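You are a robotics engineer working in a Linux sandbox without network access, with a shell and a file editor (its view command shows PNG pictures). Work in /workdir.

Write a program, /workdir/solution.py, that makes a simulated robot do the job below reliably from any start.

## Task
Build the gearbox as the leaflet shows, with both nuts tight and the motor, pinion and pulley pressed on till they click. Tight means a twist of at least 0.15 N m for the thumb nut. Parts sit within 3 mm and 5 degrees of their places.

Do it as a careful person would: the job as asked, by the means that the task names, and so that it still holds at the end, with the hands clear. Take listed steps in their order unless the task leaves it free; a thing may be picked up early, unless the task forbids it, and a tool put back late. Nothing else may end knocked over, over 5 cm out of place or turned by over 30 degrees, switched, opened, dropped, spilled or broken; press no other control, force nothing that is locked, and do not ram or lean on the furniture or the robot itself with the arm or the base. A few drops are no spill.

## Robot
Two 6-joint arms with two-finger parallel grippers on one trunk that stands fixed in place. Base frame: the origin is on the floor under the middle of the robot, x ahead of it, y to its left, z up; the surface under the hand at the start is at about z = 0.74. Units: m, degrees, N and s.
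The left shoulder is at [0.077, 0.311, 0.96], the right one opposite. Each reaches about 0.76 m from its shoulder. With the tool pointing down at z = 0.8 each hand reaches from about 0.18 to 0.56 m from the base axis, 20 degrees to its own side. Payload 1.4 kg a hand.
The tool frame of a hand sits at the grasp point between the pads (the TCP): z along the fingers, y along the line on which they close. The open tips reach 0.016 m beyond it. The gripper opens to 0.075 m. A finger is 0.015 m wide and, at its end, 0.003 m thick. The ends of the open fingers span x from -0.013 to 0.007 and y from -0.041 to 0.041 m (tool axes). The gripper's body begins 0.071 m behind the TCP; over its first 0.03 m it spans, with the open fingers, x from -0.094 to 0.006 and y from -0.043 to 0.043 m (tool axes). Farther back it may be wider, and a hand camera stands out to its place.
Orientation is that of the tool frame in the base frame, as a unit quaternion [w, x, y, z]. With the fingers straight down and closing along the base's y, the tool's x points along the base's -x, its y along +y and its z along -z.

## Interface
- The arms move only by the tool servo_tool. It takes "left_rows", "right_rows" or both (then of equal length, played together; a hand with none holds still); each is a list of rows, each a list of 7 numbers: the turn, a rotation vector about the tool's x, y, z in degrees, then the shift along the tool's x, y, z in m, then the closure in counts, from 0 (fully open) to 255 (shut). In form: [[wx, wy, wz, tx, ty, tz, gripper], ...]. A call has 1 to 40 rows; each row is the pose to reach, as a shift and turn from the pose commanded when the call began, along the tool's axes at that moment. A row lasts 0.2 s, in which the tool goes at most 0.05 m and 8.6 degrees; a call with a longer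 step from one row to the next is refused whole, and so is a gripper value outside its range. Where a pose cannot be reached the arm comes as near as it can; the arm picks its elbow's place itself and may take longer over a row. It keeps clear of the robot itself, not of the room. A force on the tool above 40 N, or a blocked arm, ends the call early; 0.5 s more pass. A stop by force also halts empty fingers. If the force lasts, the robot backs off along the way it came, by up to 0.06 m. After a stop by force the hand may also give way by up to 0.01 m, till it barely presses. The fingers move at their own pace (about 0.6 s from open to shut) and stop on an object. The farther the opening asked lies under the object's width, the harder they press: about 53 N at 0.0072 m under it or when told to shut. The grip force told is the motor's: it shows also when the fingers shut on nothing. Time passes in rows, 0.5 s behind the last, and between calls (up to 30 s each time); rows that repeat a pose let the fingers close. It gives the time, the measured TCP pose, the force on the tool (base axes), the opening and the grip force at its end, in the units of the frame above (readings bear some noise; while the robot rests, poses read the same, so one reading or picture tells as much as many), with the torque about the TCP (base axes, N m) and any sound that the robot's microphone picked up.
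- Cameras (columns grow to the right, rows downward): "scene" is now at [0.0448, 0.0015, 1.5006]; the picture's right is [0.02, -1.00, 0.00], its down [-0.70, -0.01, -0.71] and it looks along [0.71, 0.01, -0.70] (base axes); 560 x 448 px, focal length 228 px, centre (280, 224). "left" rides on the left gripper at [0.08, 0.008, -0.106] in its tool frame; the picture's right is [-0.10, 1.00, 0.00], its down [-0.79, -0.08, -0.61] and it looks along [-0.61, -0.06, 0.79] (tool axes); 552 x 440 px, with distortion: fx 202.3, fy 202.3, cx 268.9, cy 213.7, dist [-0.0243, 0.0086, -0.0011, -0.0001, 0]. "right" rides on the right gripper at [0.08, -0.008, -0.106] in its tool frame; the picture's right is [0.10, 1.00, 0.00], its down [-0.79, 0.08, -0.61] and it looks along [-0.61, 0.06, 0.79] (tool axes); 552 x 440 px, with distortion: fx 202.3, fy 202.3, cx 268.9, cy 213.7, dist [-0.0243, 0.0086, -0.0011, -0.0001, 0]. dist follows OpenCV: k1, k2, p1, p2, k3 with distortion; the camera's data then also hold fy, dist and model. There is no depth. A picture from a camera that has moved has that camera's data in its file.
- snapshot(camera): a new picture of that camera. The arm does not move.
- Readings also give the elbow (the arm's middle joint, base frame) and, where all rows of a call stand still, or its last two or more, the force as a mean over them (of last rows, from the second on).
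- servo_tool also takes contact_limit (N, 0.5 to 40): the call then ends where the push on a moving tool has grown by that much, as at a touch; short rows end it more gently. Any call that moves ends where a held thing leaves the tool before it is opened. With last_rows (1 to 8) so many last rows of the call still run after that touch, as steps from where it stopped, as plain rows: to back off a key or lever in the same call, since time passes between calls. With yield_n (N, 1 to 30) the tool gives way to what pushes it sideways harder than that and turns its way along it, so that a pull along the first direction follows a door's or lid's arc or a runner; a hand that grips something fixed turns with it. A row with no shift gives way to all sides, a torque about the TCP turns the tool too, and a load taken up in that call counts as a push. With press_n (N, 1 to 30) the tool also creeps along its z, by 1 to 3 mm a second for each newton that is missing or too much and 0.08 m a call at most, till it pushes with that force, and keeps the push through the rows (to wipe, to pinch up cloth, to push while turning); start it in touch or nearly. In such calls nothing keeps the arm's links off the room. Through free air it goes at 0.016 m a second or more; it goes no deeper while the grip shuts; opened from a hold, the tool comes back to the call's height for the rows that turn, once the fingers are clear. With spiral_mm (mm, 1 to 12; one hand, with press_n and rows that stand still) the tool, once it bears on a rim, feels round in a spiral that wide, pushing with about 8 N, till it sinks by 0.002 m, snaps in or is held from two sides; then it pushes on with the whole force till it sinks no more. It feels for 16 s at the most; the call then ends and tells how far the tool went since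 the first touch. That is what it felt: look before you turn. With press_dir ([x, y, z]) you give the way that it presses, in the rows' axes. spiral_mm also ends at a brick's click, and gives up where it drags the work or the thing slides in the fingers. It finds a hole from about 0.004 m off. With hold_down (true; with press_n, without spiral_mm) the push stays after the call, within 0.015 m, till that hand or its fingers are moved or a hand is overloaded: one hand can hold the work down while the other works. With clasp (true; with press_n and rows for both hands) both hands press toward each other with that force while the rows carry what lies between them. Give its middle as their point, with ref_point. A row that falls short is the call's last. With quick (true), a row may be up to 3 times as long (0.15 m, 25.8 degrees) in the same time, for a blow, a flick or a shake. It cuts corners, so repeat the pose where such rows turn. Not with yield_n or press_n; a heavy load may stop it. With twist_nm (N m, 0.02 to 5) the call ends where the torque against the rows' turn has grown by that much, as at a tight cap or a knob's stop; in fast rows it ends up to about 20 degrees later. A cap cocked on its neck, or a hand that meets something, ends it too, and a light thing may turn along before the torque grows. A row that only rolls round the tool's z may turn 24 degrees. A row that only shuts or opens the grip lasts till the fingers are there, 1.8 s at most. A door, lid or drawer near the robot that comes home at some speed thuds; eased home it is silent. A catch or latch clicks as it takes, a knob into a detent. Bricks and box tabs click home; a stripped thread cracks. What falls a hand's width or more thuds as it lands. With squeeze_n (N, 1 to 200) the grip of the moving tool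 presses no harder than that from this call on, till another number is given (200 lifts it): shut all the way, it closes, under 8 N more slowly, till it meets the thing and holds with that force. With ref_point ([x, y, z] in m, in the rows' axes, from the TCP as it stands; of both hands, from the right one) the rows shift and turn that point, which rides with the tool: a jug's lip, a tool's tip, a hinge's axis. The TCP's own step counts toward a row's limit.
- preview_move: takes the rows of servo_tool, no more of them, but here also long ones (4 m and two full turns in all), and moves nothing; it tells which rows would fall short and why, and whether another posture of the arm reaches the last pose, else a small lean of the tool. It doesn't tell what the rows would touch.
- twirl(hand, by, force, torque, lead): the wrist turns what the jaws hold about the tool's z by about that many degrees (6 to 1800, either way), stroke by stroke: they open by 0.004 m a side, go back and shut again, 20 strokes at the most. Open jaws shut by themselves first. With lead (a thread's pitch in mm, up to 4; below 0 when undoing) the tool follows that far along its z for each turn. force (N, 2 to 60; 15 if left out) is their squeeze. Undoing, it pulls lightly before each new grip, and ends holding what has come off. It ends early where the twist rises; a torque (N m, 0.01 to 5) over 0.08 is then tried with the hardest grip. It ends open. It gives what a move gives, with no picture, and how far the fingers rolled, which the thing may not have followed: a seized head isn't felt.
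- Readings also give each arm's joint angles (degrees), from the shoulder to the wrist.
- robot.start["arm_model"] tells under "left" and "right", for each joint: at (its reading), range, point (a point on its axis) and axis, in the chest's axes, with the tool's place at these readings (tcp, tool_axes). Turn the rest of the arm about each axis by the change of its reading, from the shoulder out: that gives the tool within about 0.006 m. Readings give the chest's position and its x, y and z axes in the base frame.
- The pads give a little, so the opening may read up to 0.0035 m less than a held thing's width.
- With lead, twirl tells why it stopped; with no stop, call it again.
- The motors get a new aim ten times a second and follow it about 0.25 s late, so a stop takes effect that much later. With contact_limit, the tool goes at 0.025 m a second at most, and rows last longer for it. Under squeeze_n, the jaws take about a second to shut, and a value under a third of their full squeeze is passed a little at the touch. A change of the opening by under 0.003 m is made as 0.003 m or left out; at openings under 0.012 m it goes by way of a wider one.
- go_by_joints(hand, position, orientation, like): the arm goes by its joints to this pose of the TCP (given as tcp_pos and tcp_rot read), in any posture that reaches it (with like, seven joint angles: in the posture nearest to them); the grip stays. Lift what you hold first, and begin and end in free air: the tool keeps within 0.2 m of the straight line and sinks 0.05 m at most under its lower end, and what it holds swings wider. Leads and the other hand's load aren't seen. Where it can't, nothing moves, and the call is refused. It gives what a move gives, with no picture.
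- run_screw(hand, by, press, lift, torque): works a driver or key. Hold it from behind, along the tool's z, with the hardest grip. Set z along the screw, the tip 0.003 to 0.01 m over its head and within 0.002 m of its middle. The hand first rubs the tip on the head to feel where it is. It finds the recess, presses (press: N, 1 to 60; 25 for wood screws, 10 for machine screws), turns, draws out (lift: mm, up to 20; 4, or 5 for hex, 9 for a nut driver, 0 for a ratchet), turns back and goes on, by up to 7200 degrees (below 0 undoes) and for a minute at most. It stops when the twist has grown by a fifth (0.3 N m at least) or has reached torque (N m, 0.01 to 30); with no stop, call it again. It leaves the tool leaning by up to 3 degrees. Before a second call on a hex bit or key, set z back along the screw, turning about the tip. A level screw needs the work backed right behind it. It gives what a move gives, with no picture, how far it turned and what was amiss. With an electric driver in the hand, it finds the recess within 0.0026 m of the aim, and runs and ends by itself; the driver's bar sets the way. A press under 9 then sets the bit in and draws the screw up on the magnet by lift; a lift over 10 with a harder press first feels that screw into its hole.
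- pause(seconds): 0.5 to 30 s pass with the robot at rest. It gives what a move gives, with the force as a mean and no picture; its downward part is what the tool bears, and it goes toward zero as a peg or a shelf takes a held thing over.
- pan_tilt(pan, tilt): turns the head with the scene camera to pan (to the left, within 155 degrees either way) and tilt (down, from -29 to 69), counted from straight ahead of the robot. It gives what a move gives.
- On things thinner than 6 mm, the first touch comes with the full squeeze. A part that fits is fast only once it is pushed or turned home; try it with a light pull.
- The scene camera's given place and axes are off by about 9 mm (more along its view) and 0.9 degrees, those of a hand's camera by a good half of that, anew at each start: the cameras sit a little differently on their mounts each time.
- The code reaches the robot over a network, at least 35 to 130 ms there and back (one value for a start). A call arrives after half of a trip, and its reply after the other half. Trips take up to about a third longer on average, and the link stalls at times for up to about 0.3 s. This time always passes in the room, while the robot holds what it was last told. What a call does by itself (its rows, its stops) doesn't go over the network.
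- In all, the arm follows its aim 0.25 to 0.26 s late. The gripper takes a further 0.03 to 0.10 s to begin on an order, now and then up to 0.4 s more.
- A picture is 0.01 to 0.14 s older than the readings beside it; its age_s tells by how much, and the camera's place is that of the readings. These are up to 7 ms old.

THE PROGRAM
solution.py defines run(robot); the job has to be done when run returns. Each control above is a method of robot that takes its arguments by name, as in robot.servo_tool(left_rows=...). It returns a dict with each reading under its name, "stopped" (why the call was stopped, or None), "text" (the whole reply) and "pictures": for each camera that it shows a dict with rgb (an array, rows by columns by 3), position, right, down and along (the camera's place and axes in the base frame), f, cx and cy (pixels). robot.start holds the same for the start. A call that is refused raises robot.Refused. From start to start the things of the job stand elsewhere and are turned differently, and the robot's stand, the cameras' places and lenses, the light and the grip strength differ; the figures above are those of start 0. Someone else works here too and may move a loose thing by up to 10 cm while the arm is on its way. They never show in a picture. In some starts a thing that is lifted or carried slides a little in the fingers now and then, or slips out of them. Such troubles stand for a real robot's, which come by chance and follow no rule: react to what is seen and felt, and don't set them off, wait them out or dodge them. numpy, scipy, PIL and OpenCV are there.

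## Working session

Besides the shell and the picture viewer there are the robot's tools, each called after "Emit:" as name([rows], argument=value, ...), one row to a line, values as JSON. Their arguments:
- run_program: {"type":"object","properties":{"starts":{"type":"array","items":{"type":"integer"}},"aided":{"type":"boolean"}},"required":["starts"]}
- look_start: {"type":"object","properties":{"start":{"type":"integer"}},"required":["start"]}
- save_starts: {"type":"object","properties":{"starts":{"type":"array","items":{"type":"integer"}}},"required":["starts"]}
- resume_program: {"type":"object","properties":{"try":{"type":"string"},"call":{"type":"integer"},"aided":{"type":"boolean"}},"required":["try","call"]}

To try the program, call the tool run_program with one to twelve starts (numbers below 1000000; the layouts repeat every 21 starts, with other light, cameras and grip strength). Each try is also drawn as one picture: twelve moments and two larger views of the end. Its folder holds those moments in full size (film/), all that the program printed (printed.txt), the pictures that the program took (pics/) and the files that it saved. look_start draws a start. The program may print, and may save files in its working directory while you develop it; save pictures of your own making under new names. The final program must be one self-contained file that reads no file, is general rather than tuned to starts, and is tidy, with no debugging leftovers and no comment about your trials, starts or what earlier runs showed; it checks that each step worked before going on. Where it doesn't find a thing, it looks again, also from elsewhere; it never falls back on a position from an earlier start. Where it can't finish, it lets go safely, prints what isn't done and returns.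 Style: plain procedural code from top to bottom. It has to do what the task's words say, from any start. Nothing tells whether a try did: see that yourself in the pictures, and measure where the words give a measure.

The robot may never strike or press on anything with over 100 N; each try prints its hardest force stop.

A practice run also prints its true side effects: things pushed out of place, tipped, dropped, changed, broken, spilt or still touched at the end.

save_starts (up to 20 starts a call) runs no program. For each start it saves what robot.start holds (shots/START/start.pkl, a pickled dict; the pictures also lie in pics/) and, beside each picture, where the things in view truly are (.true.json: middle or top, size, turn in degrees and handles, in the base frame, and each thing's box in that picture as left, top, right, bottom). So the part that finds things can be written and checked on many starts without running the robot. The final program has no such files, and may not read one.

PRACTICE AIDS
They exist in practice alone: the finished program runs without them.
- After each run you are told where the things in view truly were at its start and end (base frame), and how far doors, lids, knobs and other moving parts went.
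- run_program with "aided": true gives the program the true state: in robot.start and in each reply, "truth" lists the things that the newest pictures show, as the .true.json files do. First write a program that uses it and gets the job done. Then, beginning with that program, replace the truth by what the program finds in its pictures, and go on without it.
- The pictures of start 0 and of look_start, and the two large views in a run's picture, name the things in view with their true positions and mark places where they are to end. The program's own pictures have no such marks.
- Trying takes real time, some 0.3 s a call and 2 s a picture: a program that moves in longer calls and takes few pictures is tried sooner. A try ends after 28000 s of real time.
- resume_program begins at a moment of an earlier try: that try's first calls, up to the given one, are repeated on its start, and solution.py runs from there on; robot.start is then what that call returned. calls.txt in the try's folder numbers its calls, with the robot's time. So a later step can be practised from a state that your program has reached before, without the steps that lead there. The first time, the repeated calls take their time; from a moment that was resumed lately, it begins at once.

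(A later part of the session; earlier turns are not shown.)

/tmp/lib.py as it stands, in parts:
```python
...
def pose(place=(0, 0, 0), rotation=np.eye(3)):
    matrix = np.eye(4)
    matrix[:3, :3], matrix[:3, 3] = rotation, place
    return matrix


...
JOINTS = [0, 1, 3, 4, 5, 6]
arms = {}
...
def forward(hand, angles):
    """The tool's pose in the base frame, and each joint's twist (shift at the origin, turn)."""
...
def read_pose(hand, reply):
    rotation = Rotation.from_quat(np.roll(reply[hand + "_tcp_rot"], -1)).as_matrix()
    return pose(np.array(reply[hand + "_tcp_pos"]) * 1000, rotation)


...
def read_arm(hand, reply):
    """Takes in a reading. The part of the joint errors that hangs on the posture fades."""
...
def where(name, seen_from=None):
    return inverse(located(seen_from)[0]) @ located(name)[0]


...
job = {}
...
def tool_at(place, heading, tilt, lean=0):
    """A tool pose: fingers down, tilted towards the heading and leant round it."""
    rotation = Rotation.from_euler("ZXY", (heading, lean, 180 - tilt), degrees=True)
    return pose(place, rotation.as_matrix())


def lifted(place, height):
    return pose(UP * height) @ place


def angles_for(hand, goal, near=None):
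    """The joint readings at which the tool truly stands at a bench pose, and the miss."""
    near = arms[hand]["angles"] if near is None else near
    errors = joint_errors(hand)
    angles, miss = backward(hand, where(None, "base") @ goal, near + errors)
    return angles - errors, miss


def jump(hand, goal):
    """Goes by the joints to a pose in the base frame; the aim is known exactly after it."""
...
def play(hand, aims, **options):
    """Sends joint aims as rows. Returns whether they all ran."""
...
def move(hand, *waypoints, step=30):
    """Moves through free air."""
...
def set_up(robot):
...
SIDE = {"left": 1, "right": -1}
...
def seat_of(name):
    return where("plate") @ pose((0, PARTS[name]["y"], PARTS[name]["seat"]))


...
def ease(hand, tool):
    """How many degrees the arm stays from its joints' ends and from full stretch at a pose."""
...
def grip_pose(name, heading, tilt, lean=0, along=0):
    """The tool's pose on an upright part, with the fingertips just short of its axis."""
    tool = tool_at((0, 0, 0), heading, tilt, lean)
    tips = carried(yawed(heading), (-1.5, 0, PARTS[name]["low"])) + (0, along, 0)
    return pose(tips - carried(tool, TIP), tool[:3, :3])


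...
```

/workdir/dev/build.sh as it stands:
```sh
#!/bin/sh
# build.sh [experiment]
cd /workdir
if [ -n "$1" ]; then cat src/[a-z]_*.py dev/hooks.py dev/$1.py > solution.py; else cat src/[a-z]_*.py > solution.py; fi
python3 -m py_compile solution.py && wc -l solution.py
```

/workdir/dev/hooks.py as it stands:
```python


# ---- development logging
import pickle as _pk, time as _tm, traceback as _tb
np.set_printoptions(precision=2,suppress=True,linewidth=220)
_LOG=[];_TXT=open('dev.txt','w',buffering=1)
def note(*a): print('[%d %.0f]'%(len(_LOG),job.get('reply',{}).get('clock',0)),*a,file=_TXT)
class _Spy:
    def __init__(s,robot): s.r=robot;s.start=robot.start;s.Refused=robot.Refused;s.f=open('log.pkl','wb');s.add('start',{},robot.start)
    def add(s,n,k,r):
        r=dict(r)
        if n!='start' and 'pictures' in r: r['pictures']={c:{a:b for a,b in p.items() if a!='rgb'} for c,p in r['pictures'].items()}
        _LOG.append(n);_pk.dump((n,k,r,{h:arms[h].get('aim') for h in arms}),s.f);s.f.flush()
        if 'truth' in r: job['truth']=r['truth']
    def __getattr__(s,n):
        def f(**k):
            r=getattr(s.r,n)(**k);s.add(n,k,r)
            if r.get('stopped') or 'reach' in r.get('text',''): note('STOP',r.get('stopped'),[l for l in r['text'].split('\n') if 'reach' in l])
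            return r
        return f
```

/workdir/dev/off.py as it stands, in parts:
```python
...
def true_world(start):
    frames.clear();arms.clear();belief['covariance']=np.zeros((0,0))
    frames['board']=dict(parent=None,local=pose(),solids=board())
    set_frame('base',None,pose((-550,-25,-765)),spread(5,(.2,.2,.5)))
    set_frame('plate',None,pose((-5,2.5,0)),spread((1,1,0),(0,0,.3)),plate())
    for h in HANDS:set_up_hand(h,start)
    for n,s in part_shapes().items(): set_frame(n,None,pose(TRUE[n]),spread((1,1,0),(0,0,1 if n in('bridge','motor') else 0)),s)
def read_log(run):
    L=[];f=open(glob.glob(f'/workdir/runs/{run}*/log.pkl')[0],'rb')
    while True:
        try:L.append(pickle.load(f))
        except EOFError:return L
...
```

View /tmp/a.png

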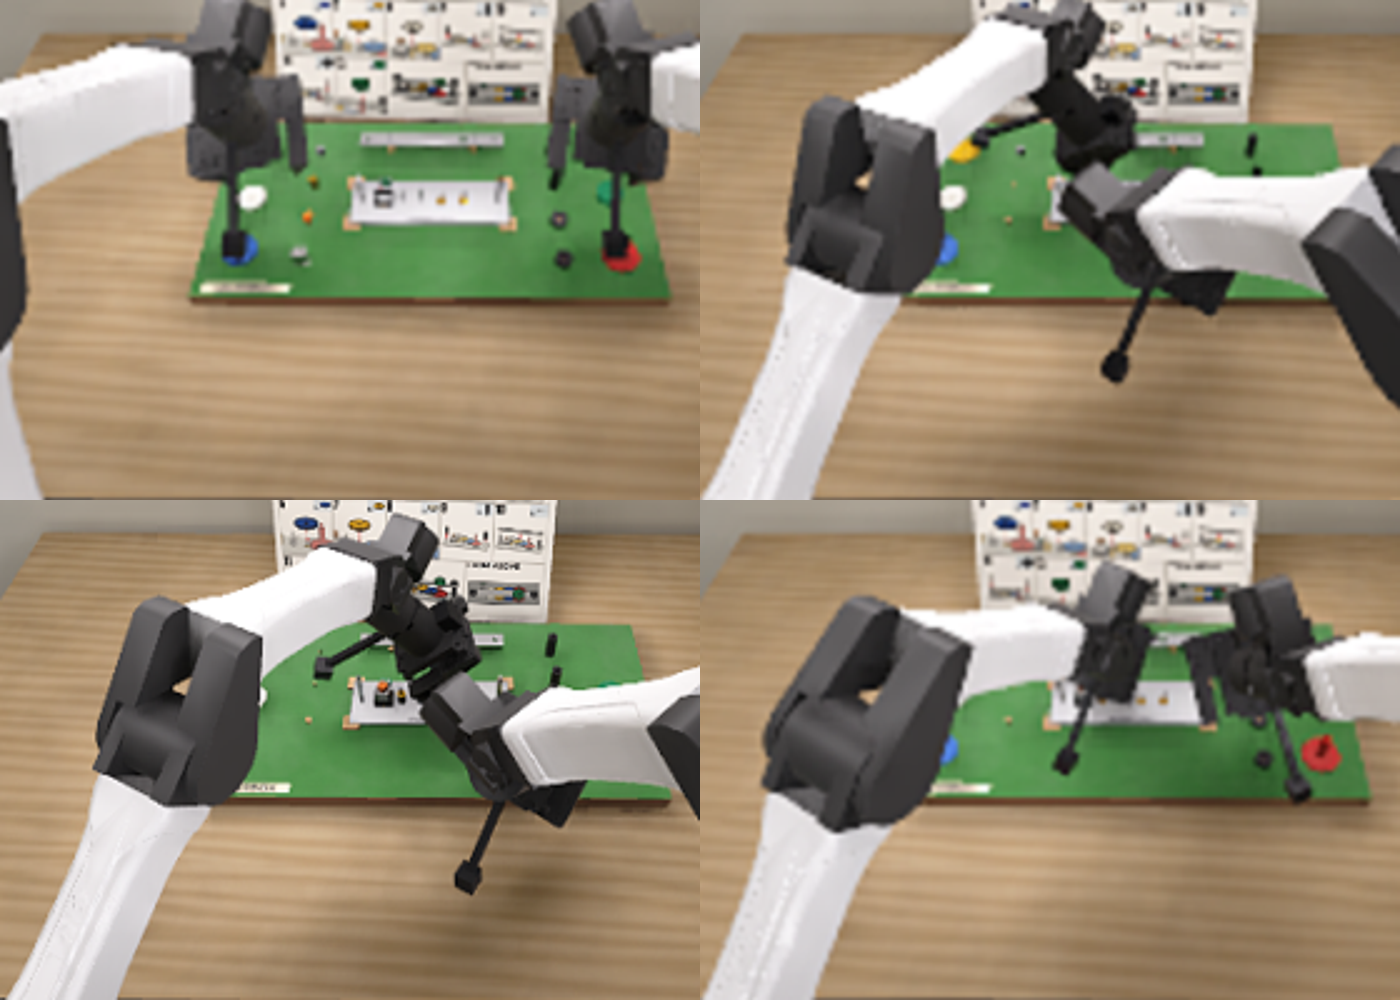

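```bash
cd /workdir/dev && cat > v2.py <<'E'
from off import *
L=read_log('009_start1');true_world(L[0][2])
print(np.degrees(arms['left']['limits']).T)
def ang(hand,tool):
    a,m=angles_for(hand,tool,np.radians([0,30,80,35,90,0]));return np.degrees(a),m
print('bar pick: q3 by (heading,lean) rows, tilt cols')
for hand,along in(('left',0),('left',25)):
  for heading,lean in((-90,0),(-90,10),(-90,15),(-90,20),(-90,25),(-90,30),(-80,0),(-70,0),(-60,0),(-50,0),(-80,10),(-75,15)):
    row=[]
    for tilt in (30,36,42,48,54,60):
        a,m=ang(hand,where('bridge')@grip_pose('bridge',heading,tilt,-lean if 0 else lean,along));row.append('%3d/%3d'%(a[2],a[3]) if m<.5 else '  -%3d '%m)
    print(hand,along,heading,lean,*row, tool_at((0,0,0),heading,40,lean)[:3,2])
print('nut strokes: ease by heading')
for hand,name in(('left','first nut'),('right','second nut')):
  for tilt in (24,28,32,36,42):
    row=[]
    for heading in range(-130,91,10):
        row.append('%3d'%ease(hand,seat_of(name)@grip_pose(name,heading*SIDE[hand],tilt)))
    print(hand,tilt,*row)
print('       ',*['%3d'%h for h in range(-130,91,10)])
E
python3 v2.py
```

```text
[[-148.  -88.    2.  -88.    2. -118.]
 [ 173.  118.  175.   88.  178.  118.]]
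bar pick: q3 by (heading,lean) rows, tilt cols
left 0 -90 0   - 82    - 72    - 63    - 57    - 51    - 49  [ 0.   -0.64 -0.77]
left 0 -90 10   - 42    - 34    - 29    - 25    - 22    - 13  [ 0.13 -0.64 -0.75]
left 0 -90 15   - 23    - 17    - 14    -  3   26/ 38  31/ 32 [ 0.2  -0.64 -0.74]
left 0 -90 20   - 11   31/ 40  38/ 33  43/ 28  45/ 24  47/ 19 [ 0.26 -0.64 -0.72]
left 0 -90 25  43/ 31  49/ 25  53/ 21  55/ 17  56/ 13  56/  9 [ 0.32 -0.64 -0.69]
left 0 -90 30  56/ 19  60/ 14  63/ 10  64/  7  64/  3  64/  0 [ 0.38 -0.64 -0.66]
left 0 -80 0   - 69    - 55    - 41    - 29    - 20    - 13  [ 0.11 -0.63 -0.77]
left 0 -70 0   - 58    - 39    - 21    - 13   36/ 27  49/ 12 [ 0.22 -0.6  -0.77]
left 0 -60 0   - 49    - 25    -  5   40/ 25  54/ 11  63/ -1 [ 0.32 -0.56 -0.77]
left 0 -50 0   - 41    - 15   32/ 32  52/ 15  63/  1  72/-11 [ 0.41 -0.49 -0.77]
left 0 -80 10   - 31    - 18    - 15   29/ 37  41/ 26  48/ 16 [ 0.24 -0.61 -0.75]
left 0 -75 15   - 11   27/ 40  43/ 27  52/ 17  59/  8  64/  0 [ 0.36 -0.57 -0.74]
left 25 -90 0   - 75    - 67    - 59    - 54    - 49    - 49  [ 0.   -0.64 -0.77]
left 25 -90 10   - 35    - 29    - 25    - 22    - 18    - 15  [ 0.13 -0.64 -0.75]
left 25 -90 15   - 16    - 14    -  0   27/ 43  32/ 38  35/ 34 [ 0.2  -0.64 -0.74]
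left 25 -90 20  31/ 43  39/ 37  44/ 32  47/ 28  48/ 24  49/ 21 [ 0.26 -0.64 -0.72]
left 25 -90 25  50/ 28  54/ 24  57/ 20  58/ 17  59/ 14  58/ 11 [ 0.32 -0.64 -0.69]
left 25 -90 30  61/ 17  64/ 13  66/ 10  67/  7  67/  4  66/  2 [ 0.38 -0.64 -0.66]
left 25 -80 0   - 62    - 49    - 36    - 25    - 16    -  4  [ 0.11 -0.63 -0.77]
left 25 -70 0   - 50    - 32    - 15   17/ 45  41/ 26  52/ 13 [ 0.22 -0.6  -0.77]
left 25 -60 0   - 40    - 18   22/ 42  46/ 24  58/ 10  66/ -1 [ 0.32 -0.56 -0.77]
left 25 -50 0   - 32    -  7   41/ 29  56/ 13  67/  0  75/-11 [ 0.41 -0.49 -0.77]
left 25 -80 10   - 23    - 12   13/ 51  36/ 35  45/ 26  51/ 17 [ 0.24 -0.61 -0.75]
left 25 -75 15   -  2   38/ 35  49/ 25  56/ 17  62/  8  66/  0 [ 0.36 -0.57 -0.74]
nut strokes: ease by heading
left 24 -90 -90 -18  16  25  32  37  42  45  47  48  49  48  47  45  41  37  32  25  15 -24 -90 -90
left 28 -90 -90 -32  18  29  37  43  48  52  55  56  56  56  54  52  48  43  37  28  17 -90 -90 -90
left 32 -90 -90 -90  19  32  42  49  54  59  61  63  64  63  61  58  54  48  41  31  18 -90 -90 -90
left 36 -90 -90 -90  20  35  46  54  60  65  64  62  62  63  64  64  59  53  45  34  19 -90 -90 -90
left 42 -90 -90 -90  21  38  51  60  65  59  56  54  53  54  56  60  65  60  50  37  19 -90 -90 -90
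right 24 -90 -90 -90 -90  11  20  27  32  35  37  38  38  37  34  31  26  19   8 -90 -90 -90 -90 -90
right 28 -90 -90 -90  -1  18  28  35  40  44  46  47  47  46  43  40  34  27  16 -90 -90 -90 -90 -90
right 32 -90 -90 -90   6  24  35  42  48  52  54  55  55  54  51  47  41  33  22   0 -90 -90 -90 -90
right 36 -90 -90 -90  10  29  40  48  54  58  61  62  62  61  58  53  47  38  26   5 -90 -90 -90 -90
right 42 -90 -90 -90  15  35  47  56  63  64  61  60  60  62  65  62  55  45  32   9 -90 -90 -90 -90
        -130 -120 -110 -100 -90 -80 -70 -60 -50 -40 -30 -20 -10   0  10  20  30  40  50  60  70  80  90
```

```bash
cd /workdir/dev && cat > v3.py <<'E'
from off import *
L=read_log(sys.argv[1]);true_world(L[0][2]);h=sys.argv[2]
prev=None
for i in range(int(sys.argv[3]),int(sys.argv[4])):
    n,k,r,_=L[i]
    if n!='servo_tool' or h+'_rows' not in k: continue
    aim=L[i+1][3][h];read_arm(h,r);q=arms[h]['angles'].copy()
    if prev is not None: print(i+1,len(k[h+'_rows']),'daim',np.degrees(aim-prev[0]),'dq',np.degrees(q-prev[1]),'lead',np.degrees(aim-q))
    prev=aim,q
E
python3 v3.py 009 left 76 90; echo;python3 v3.py 009 left 108 119;echo; python3 v3.py 009 left 154 170
```

```text
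80 1 daim [ 0.06 -0.42  0.07 -0.07  0.14 -0.1 ] dq [ 0.09 -0.05  0.16 -0.24  0.47  0.04] lead [ 0.03 -1.24  0.54 -1.45  0.69 -0.7 ]
81 1 daim [-0.12 -0.31  0.    0.11 -0.07 -0.1 ] dq [-0.1  -0.06  0.05 -0.01 -0.06 -0.08] lead [ 0.01 -1.49  0.49 -1.33  0.67 -0.72]
84 1 daim [-0.24 -0.3   0.01  0.08 -0.11 -0.07] dq [-0.14  0.03  0.33 -0.44  0.06 -0.52] lead [-0.09 -1.83  0.17 -0.81  0.5  -0.27]
85 1 daim [ 0.04 -0.36 -0.65  0.95 -0.23  0.43] dq [-0.04 -0.01 -0.23  0.51 -0.26 -0.06] lead [-0.01 -2.18 -0.25 -0.38  0.53  0.22]
86 1 daim [ 0.12 -0.22 -0.19 -0.07  0.28  0.34] dq [ 0.18 -0.05 -0.35  0.75  0.24  0.52] lead [-0.07 -2.35 -0.09 -1.2   0.57  0.04]
87 1 daim [-0.23 -0.05  0.52 -1.07 -0.2  -0.5 ] dq [-0.2  -0.01  0.06 -0.7   0.02 -0.05] lead [-0.1  -2.39  0.37 -1.57  0.35 -0.41]
88 1 daim [ 0.17 -0.04  0.22 -0.04 -0.24 -0.2 ] dq [ 0.12 -0.16  0.38 -0.53 -0.18 -0.22] lead [-0.05 -2.27  0.21 -1.08  0.29 -0.39]
89 1 daim [-0.06  0.1  -0.36  0.88  0.12  0.04] dq [-0.05  0.07 -0.36  1.05 -0.05 -0.06] lead [-0.06 -2.24  0.2  -1.25  0.46 -0.29]
90 6 daim [ 0.06  2.64  0.99 -2.28  0.33  0.24] dq [ 0.1   0.38  0.77 -1.91  0.46  0.1 ] lead [-0.1   0.02  0.42 -1.62  0.33 -0.14]

111 6 daim [-0.35  0.87  3.14 -3.99 -0.37  0.42] dq [-0.25  0.7   3.65 -4.03 -0.38  0.1 ] lead [-0.33 -0.09 -0.14 -1.36 -0.28  0.19]
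113 1 daim [-0.07  0.1  -0.49 -0.11 -0.11 -0.17] dq [-0.13  0.13  0.75 -1.14 -0.23  0.03] lead [-0.28 -0.12 -1.39 -0.33 -0.16 -0.  ]
114 1 daim [ 0.01  0.04 -0.56  1.27  0.13 -0.21] dq [-0.    0.13 -0.73  1.36  0.09 -0.27] lead [-0.26 -0.2  -1.21 -0.43 -0.12  0.06]
115 1 daim [ 0.03 -0.06 -0.11 -0.65 -0.05  0.3 ] dq [ 0.11  0.13  0.44 -0.95 -0.03  0.38] lead [-0.35 -0.4  -1.76 -0.12 -0.14 -0.02]
116 1 daim [-0.05 -0.33 -0.28  0.56  0.02 -0.41] dq [-0.08 -0.03 -0.29  0.37 -0.03 -0.18] lead [-0.32 -0.69 -1.76  0.07 -0.09 -0.25]
117 1 daim [-0.   -0.27 -0.17  0.1   0.08 -0.05] dq [-0.05 -0.31 -0.99  0.49  0.09 -0.02] lead [-0.27 -0.65 -0.94 -0.32 -0.1  -0.28]
118 1 daim [ 0.09  0.35  1.12 -0.46 -0.09 -0.01] dq [-0.03  0.34  1.2  -0.34 -0.13 -0.15] lead [-0.16 -0.65 -1.02 -0.44 -0.05 -0.14]
119 2 daim [0. 0. 0. 0. 0. 0.] dq [ 0.05 -0.23  0.46 -0.99  0.16  0.06] lead [-0.21 -0.42 -1.49  0.56 -0.21 -0.2 ]

158 1 daim [ 0.    0.87  0.54 -1.42  0.12 -0.21] dq [-0.05  0.83  0.72 -1.56 -0.03 -0.04] lead [ 0.02  0.24 -0.25 -1.36  0.89 -0.76]
159 1 daim [ 0.09  0.06 -0.07 -0.05  0.12 -0.11] dq [ 0.07  0.14  0.19 -0.47  0.03 -0.09] lead [ 0.04  0.16 -0.51 -0.94  0.98 -0.77]
160 1 daim [-0.05  0.01 -0.46  0.69  0.11 -0.07] dq [ 0.07 -0.06  0.04  0.15  0.39  0.09] lead [-0.08  0.23 -1.01 -0.4   0.7  -0.93]
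161 1 daim [-0.19  0.03 -0.43  0.38 -0.23 -0.1 ] dq [-0.25  0.07 -0.36  0.45 -0.38 -0.35] lead [-0.02  0.19 -1.09 -0.48  0.85 -0.68]
162 1 daim [ 0.24  0.    0.18 -0.53  0.21  0.18] dq [ 0.3   0.16 -0.3   0.05  0.58  0.22] lead [-0.07  0.04 -0.61 -1.05  0.48 -0.72]
163 1 daim [-0.3  -0.3   0.68 -0.41 -0.64 -0.15] dq [-0.21 -0.03  0.01  0.02 -0.5  -0.17] lead [-0.16 -0.23  0.06 -1.47  0.34 -0.71]
166 1 daim [-0.15 -0.39  0.12 -0.05  0.23  0.15] dq [-0.06  0.01  0.35 -0.55  0.27 -0.07] lead [-0.24 -0.63 -0.17 -0.97  0.31 -0.49]
167 1 daim [-0.02 -0.4  -0.01  0.62 -0.3   0.28] dq [-0.14 -0.09  0.07 -0.02 -0.25  0.08] lead [-0.13 -0.94 -0.24 -0.33  0.26 -0.29]
168 1 daim [ 0.26 -0.23 -0.14  0.52  0.21  0.11] dq [ 0.18  0.01 -0.03  0.07 -0.1  -0.04] lead [-0.05 -1.18 -0.35  0.12  0.57 -0.14]
169 1 daim [-0.11 -0.25 -0.08  0.1   0.3   0.11] dq [-0.08  0.06 -0.2   0.3   0.14  0.27] lead [-0.09 -1.49 -0.23 -0.08  0.74 -0.29]
170 6 daim [ 0.06  2.06  0.87 -2.63  0.02 -0.52] dq [ 0.09  0.04  0.36 -0.84  0.14 -0.12] lead [-0.11  0.53  0.28 -1.87  0.62 -0.7 ]
```

```bash
cd /workdir/dev && cat > v4.py <<'E'
from off import *
L=read_log(sys.argv[1]);true_world(L[0][2]);h=sys.argv[2]
for i in range(int(sys.argv[3]),int(sys.argv[4])):
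    n,k,r,_=L[i]
    if n!='servo_tool' or h+'_rows' not in k: continue
    aim=L[i+1][3][h];read_arm(h,r);q=arms[h]['angles'].copy()
    A=forward(h,aim)[0];M=read_pose(h,r)
    print(i+1,len(k[h+'_rows']),'aim',np.degrees(aim),'rep',np.array(r[h+'_joint angles'])[JOINTS],'aimpos',A[:3,3].round(1),'pos',M[:3,3],'F',r[h+'_ft_force'],r['clock'])
E
python3 v4.py 009 left 108 121; python3 v4.py 009 left 76 90
```

```text
109 18 aim [  7.89  63.87  44.68  64.15  62.45 -84.87] rep [  8.1  64.1  44.3  65.6  62.7 -84.8] aimpos [585.  188.8 815.1] pos [579.8 188.1 813.8] F [0.8, -0.5, 1.3] 131.4
111 6 aim [  7.54  64.74  47.82  60.16  62.08 -84.45] rep [  7.9  64.9  47.9  61.6  62.4 -84.6] aimpos [584.7 190.9 794.2] pos [577.8 189.6 792. ] F [-0.2, 0.3, 1.9] 133.9
113 1 aim [  7.47  64.83  47.33  60.05  61.97 -84.62] rep [  7.8  64.9  48.7  60.4  62.2 -84.7] aimpos [587.5 191.  795.8] pos [578.6 190.  787.9] F [-4.0, 0.3, 0.2] 135.4
114 1 aim [  7.48  64.87  46.77  61.31  62.1  -84.83] rep [  7.7  65.1  47.9  61.8  62.2 -84.9] aimpos [585.  191.6 797.5] pos [576.4 190.6 789.7] F [1.9, -0.7, 0.8] 136.2
115 1 aim [  7.52  64.81  46.66  60.67  62.05 -84.53] rep [  7.9  65.1  48.5  60.7  62.2 -84.5] aimpos [588.1 190.7 798.9] pos [577.3 189.3 786.8] F [-6.4, 1.1, -1.0] 137.2
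116 1 aim [  7.47  64.48  46.37  61.23  62.07 -84.94] rep [  7.8  65.   48.4  61.   62.2 -84.7] aimpos [588.4 191.2 803. ] pos [577.5 189.9 788.3] F [1.5, -0.1, -1.2] 138.1
117 1 aim [  7.46  64.21  46.2   61.33  62.15 -84.99] rep [  7.7  65.   46.9  61.8  62.2 -84.8] aimpos [589.6 191.3 806.2] pos [581.3 190.1 795.5] F [11.2, -1.1, -0.6] 139.0
118 1 aim [  7.55  64.56  47.32  60.87  62.06 -85.  ] rep [  7.8  65.1  48.5  61.2  62.2 -84.8] aimpos [585.  190.9 797.8] pos [576.  190.7 787. ] F [-1.2, -0.7, 0.0] 139.9
119 2 aim [  7.55  64.56  47.32  60.87  62.06 -85.  ] rep [  7.8  65.1  48.5  60.6  62.3 -84.8] aimpos [585.  190.9 797.8] pos [578.5 190.4 787.1] F [0.0, 0.0, -0.4] 141.2
120 5 aim [  7.56  61.79  45.23  63.61  62.08 -84.99] rep [  7.7  63.6  46.6  63.8  62.2 -85. ] aimpos [590.2 190.1 831.7] pos [578.9 190.7 808.7] F [1.2, -0.5, -1.5] 142.8
79 1 aim [26.16 40.75 87.39 15.29 99.6   9.71] rep [26.1 41.6 86.7 17.  98.5 10.2] aimpos [544.6  84.7 838.1] pos [539.5  84.1 830.7] F [1.2, 0.0, 1.6] 95.6
80 1 aim [26.22 40.33 87.45 15.21 99.73  9.61] rep [26.2 41.6 86.9 16.8 99.  10.2] aimpos [545.2  84.3 841.6] pos [539.8  84.5 830.8] F [2.7, -1.6, 1.2] 96.5
81 1 aim [26.1  40.02 87.46 15.32 99.66  9.51] rep [26.1 41.6 86.8 16.8 99.  10.2] aimpos [545.8  85.1 844. ] pos [540.   85.3 831. ] F [0.8, 0.0, -0.5] 97.3
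84 1 aim [25.86 39.73 87.47 15.4  99.55  9.43] rep [26.  41.6 87.2 16.3 99.   9.7] aimpos [546.8  86.8 846.5] pos [540.4  87.1 829.6] F [-2.1, 0.3, -0.5] 99.5
85 1 aim [25.9  39.36 86.82 16.35 99.32  9.86] rep [25.9 41.5 87.1 16.6 98.9  9.7] aimpos [546.9  85.2 851.7] pos [539.7  87.1 830. ] F [-1.1, 0.2, -1.8] 100.4
86 1 aim [26.03 39.14 86.64 16.28 99.6  10.21] rep [26.1 41.5 86.7 17.5 99.  10.2] aimpos [548.2  83.9 855. ] pos [538.5  86.2 831.2] F [-2.0, 0.6, -2.1] 101.2
87 1 aim [25.79 39.09 87.15 15.21 99.4   9.71] rep [25.9 41.5 86.8 16.8 99.  10.1] aimpos [550.1  85.1 854.4] pos [541.4  86.9 832.2] F [3.7, -2.1, -2.0] 102.1
88 1 aim [25.96 39.05 87.37 15.17 99.16  9.51] rep [26.  41.3 87.1 16.4 98.9  9.9] aimpos [548.4  83.7 853.4] pos [541.   85.5 832.3] F [4.2, -3.0, -0.8] 102.9
89 1 aim [25.9  39.15 87.01 16.05 99.28  9.55] rep [26.  41.4 86.9 17.2 98.8  9.8] aimpos [547.4  85.2 853. ] pos [539.2  86.8 831.9] F [0.9, -0.4, -1.3] 103.8
90 6 aim [25.96 41.79 88.   13.77 99.61  9.79] rep [26.  41.7 87.7 15.2 99.2  9.9] aimpos [545.3  86.4 828.1] pos [541.2  86.2 827.6] F [-0.8, 1.1, 4.8] 105.7
```

```bash
cd /workdir && cat > dev/x4.py <<'E'
def run(robot):
    robot=_Spy(robot);set_up(robot)
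    h='left';arm=arms[h];rng=np.random.default_rng(0)
    for goal in (tool_at((25,165,70),-90,28),tool_at((-5,65,100),-20,34)):
        move(h,lifted(goal,20),step=30)
        q=angles_for(h,goal)[0]
        for mode in 'ABCDEF':
            P=[];Q=[]
            for it in range(8):
                up=angles_for(h,pose((*rng.normal(0,1,2),rng.uniform(30,40)))@goal)[0]
                play(h,[up]*2)
                aims=[q+(up-q)*s for s in (.6,.3,.1,0)]
                e=np.radians(np.eye(6))
                if mode=='B': aims+=[q+s*e[5] for s in (1,-1,1,-1,1,0)]
                if mode=='C': aims+=[q]*6
                if mode=='D': aims+=[q+s*e[0] for s in (.25,-.25,.25,-.25,.25,0)]
                if mode=='F': aims=[q+(up-q)*s for s in (.8,.6,.45,.3,.2,.1,.05,0)]
                if mode=='E': play(h,aims[:2]);jump(h,forward(h,q)[0])
                else: play(h,aims)
                P.append(where(h)[:3,3]-goal[:3,3]);Q.append(np.array(job['reply'][h+'_joint angles'])[JOINTS]-np.degrees(q))
            note(mode,'pos',np.mean(P,0),np.std(P,0),'q',np.mean(Q,0),np.std(Q,0))
E
dev/build.sh x4
```

```text
1236 solution.py
```

Emit:
run_program(starts=[1])

```text
start 1: the program ran to its end; ended at 333 s after 214 calls; force stops 0; side effects: none; picture: runs/010_start1/film.png
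truly, at the start (base frame, m): white double gear middle [0.547, 0.27, 0.772], turned -90.0 degrees; yellow double gear middle [0.629, 0.27, 0.772], turned -90.0 degrees; blue double gear middle [0.465, 0.27, 0.772], turned -90.0 degrees; red output gear middle [0.465, -0.22, 0.79], turned -90.0 degrees; long spacer middle [0.575, 0.19, 0.774], turned -90.0 degrees; short spacer middle [0.635, 0.19, 0.77], turned -90.0 degrees; pillar sleeve middle [0.575, -0.145, 0.785], turned -90.0 degrees; pillar sleeve middle [0.635, -0.145, 0.785], turned -90.0 degrees; bridge bar middle [0.65, 0.027, 0.777], turned -90.0 degrees; gearbox motor middle [0.455, 0.19, 0.782], turned -90.0 degrees; pinion gear middle [0.515, 0.19, 0.778], turned -90.0 degrees; thumb nut middle [0.455, -0.145, 0.772], turned -90.0 degrees; thumb nut middle [0.515, -0.145, 0.772], turned -90.0 degrees; output pulley middle [0.56, -0.22, 0.771], turned -90.0 degrees
truly, at the end (base frame, m): white double gear middle [0.547, 0.27, 0.772], turned -90.0 degrees; yellow double gear middle [0.629, 0.27, 0.772], turned -90.0 degrees; blue double gear middle [0.465, 0.27, 0.772], turned -90.0 degrees; red output gear middle [0.465, -0.22, 0.79], turned -90.0 degrees; long spacer middle [0.575, 0.19, 0.774], turned -90.0 degrees; short spacer middle [0.635, 0.19, 0.77], turned -90.0 degrees; pillar sleeve middle [0.575, -0.145, 0.785], turned -90.0 degrees; pillar sleeve middle [0.635, -0.145, 0.785], turned -90.0 degrees; bridge bar middle [0.65, 0.027, 0.777], turned -90.0 degrees; gearbox motor middle [0.455, 0.19, 0.782], turned -90.0 degrees; pinion gear middle [0.515, 0.19, 0.778], turned -90.0 degrees; thumb nut middle [0.455, -0.145, 0.772], turned -90.0 degrees; thumb nut middle [0.515, -0.145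, 0.772], turned -90.0 degrees; output pulley middle [0.56, -0.22, 0.771], turned -90.0 degrees; gearbox plate middle [0.545, 0.028, 0.797], turned -90.0 degrees; gearbox board middle [0.55, 0.025, 0.759], turned -90.0 degrees
```

```bash
cd /workdir && cat runs/010_start1/dev.txt
```

```text
[22 28] A pos [-1.36  1.23 -5.22] [1.2  0.62 3.59] q [-0.05  0.32  0.48 -0.31  0.21  0.03] [0.08 0.77 0.99 0.45 0.05 0.04]
[38 58] B pos [-1.51  0.35 -4.22] [1.15 0.41 2.75] q [ 0.04  0.35  0.21 -0.11  0.1   0.22] [0.03 0.37 0.74 0.43 0.07 0.12]
[54 88] C pos [-1.29  0.27 -4.91] [1.47 0.33 1.71] q [ 0.02  0.78 -0.44  0.29  0.07  0.11] [0.   0.33 0.64 0.24 0.   0.  ]
[70 118] D pos [-1.56  0.09 -4.6 ] [0.91 0.32 2.62] q [ 0.05  0.42  0.18 -0.06  0.07  0.07] [0.04 0.24 0.48 0.26 0.   0.05]
[94 143] E pos [-2.09  0.34 -7.34] [0.78 0.31 1.32] q [ 0.02  1.15 -0.65  0.51  0.07  0.01] [0.   0.18 0.3  0.13 0.   0.  ]
[110 169] F pos [-1.07  0.56 -4.15] [2.19 0.53 4.95] q [-0.01  0.7  -0.5   0.33  0.07  0.01] [0.05 0.72 0.62 0.26 0.   0.  ]
[127 193] A pos [ 1.25 -0.45  8.22] [0.56 0.31 0.55] q [-0.1  -0.88 -0.21  0.25 -0.32 -0.09] [0.03 0.08 0.19 0.12 0.   0.05]
[143 223] B pos [ 1.12 -0.23  5.3 ] [0.45 0.65 0.56] q [-0.04 -0.51 -0.17  0.15  0.03  0.15] [0.07 0.07 0.1  0.14 0.07 0.12]
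[159 252] C pos [ 1.26 -0.85  7.82] [0.29 0.45 0.55] q [ 0.03 -0.78 -0.24  0.25  0.01  0.06] [0.06 0.04 0.12 0.08 0.04 0.03]
[175 282] D pos [ 1.03 -0.55  6.57] [0.56 0.44 0.69] q [ 0.01 -0.5  -0.55  0.61 -0.02 -0.13] [0.05 0.11 0.16 0.09 0.   0.05]
[199 306] E pos [ 1.37 -0.81  8.05] [0.23 0.22 0.34] q [ 0.04 -0.6  -0.71  0.74 -0.02 -0.11] [0.04 0.05 0.05 0.04 0.   0.03]
[215 333] F pos [ 1.22 -0.43  7.65] [0.56 0.46 0.98] q [ 0.01 -0.54 -0.71  0.84 -0.01 -0.13] [0.07 0.06 0.13 0.12 0.03 0.  ]
```

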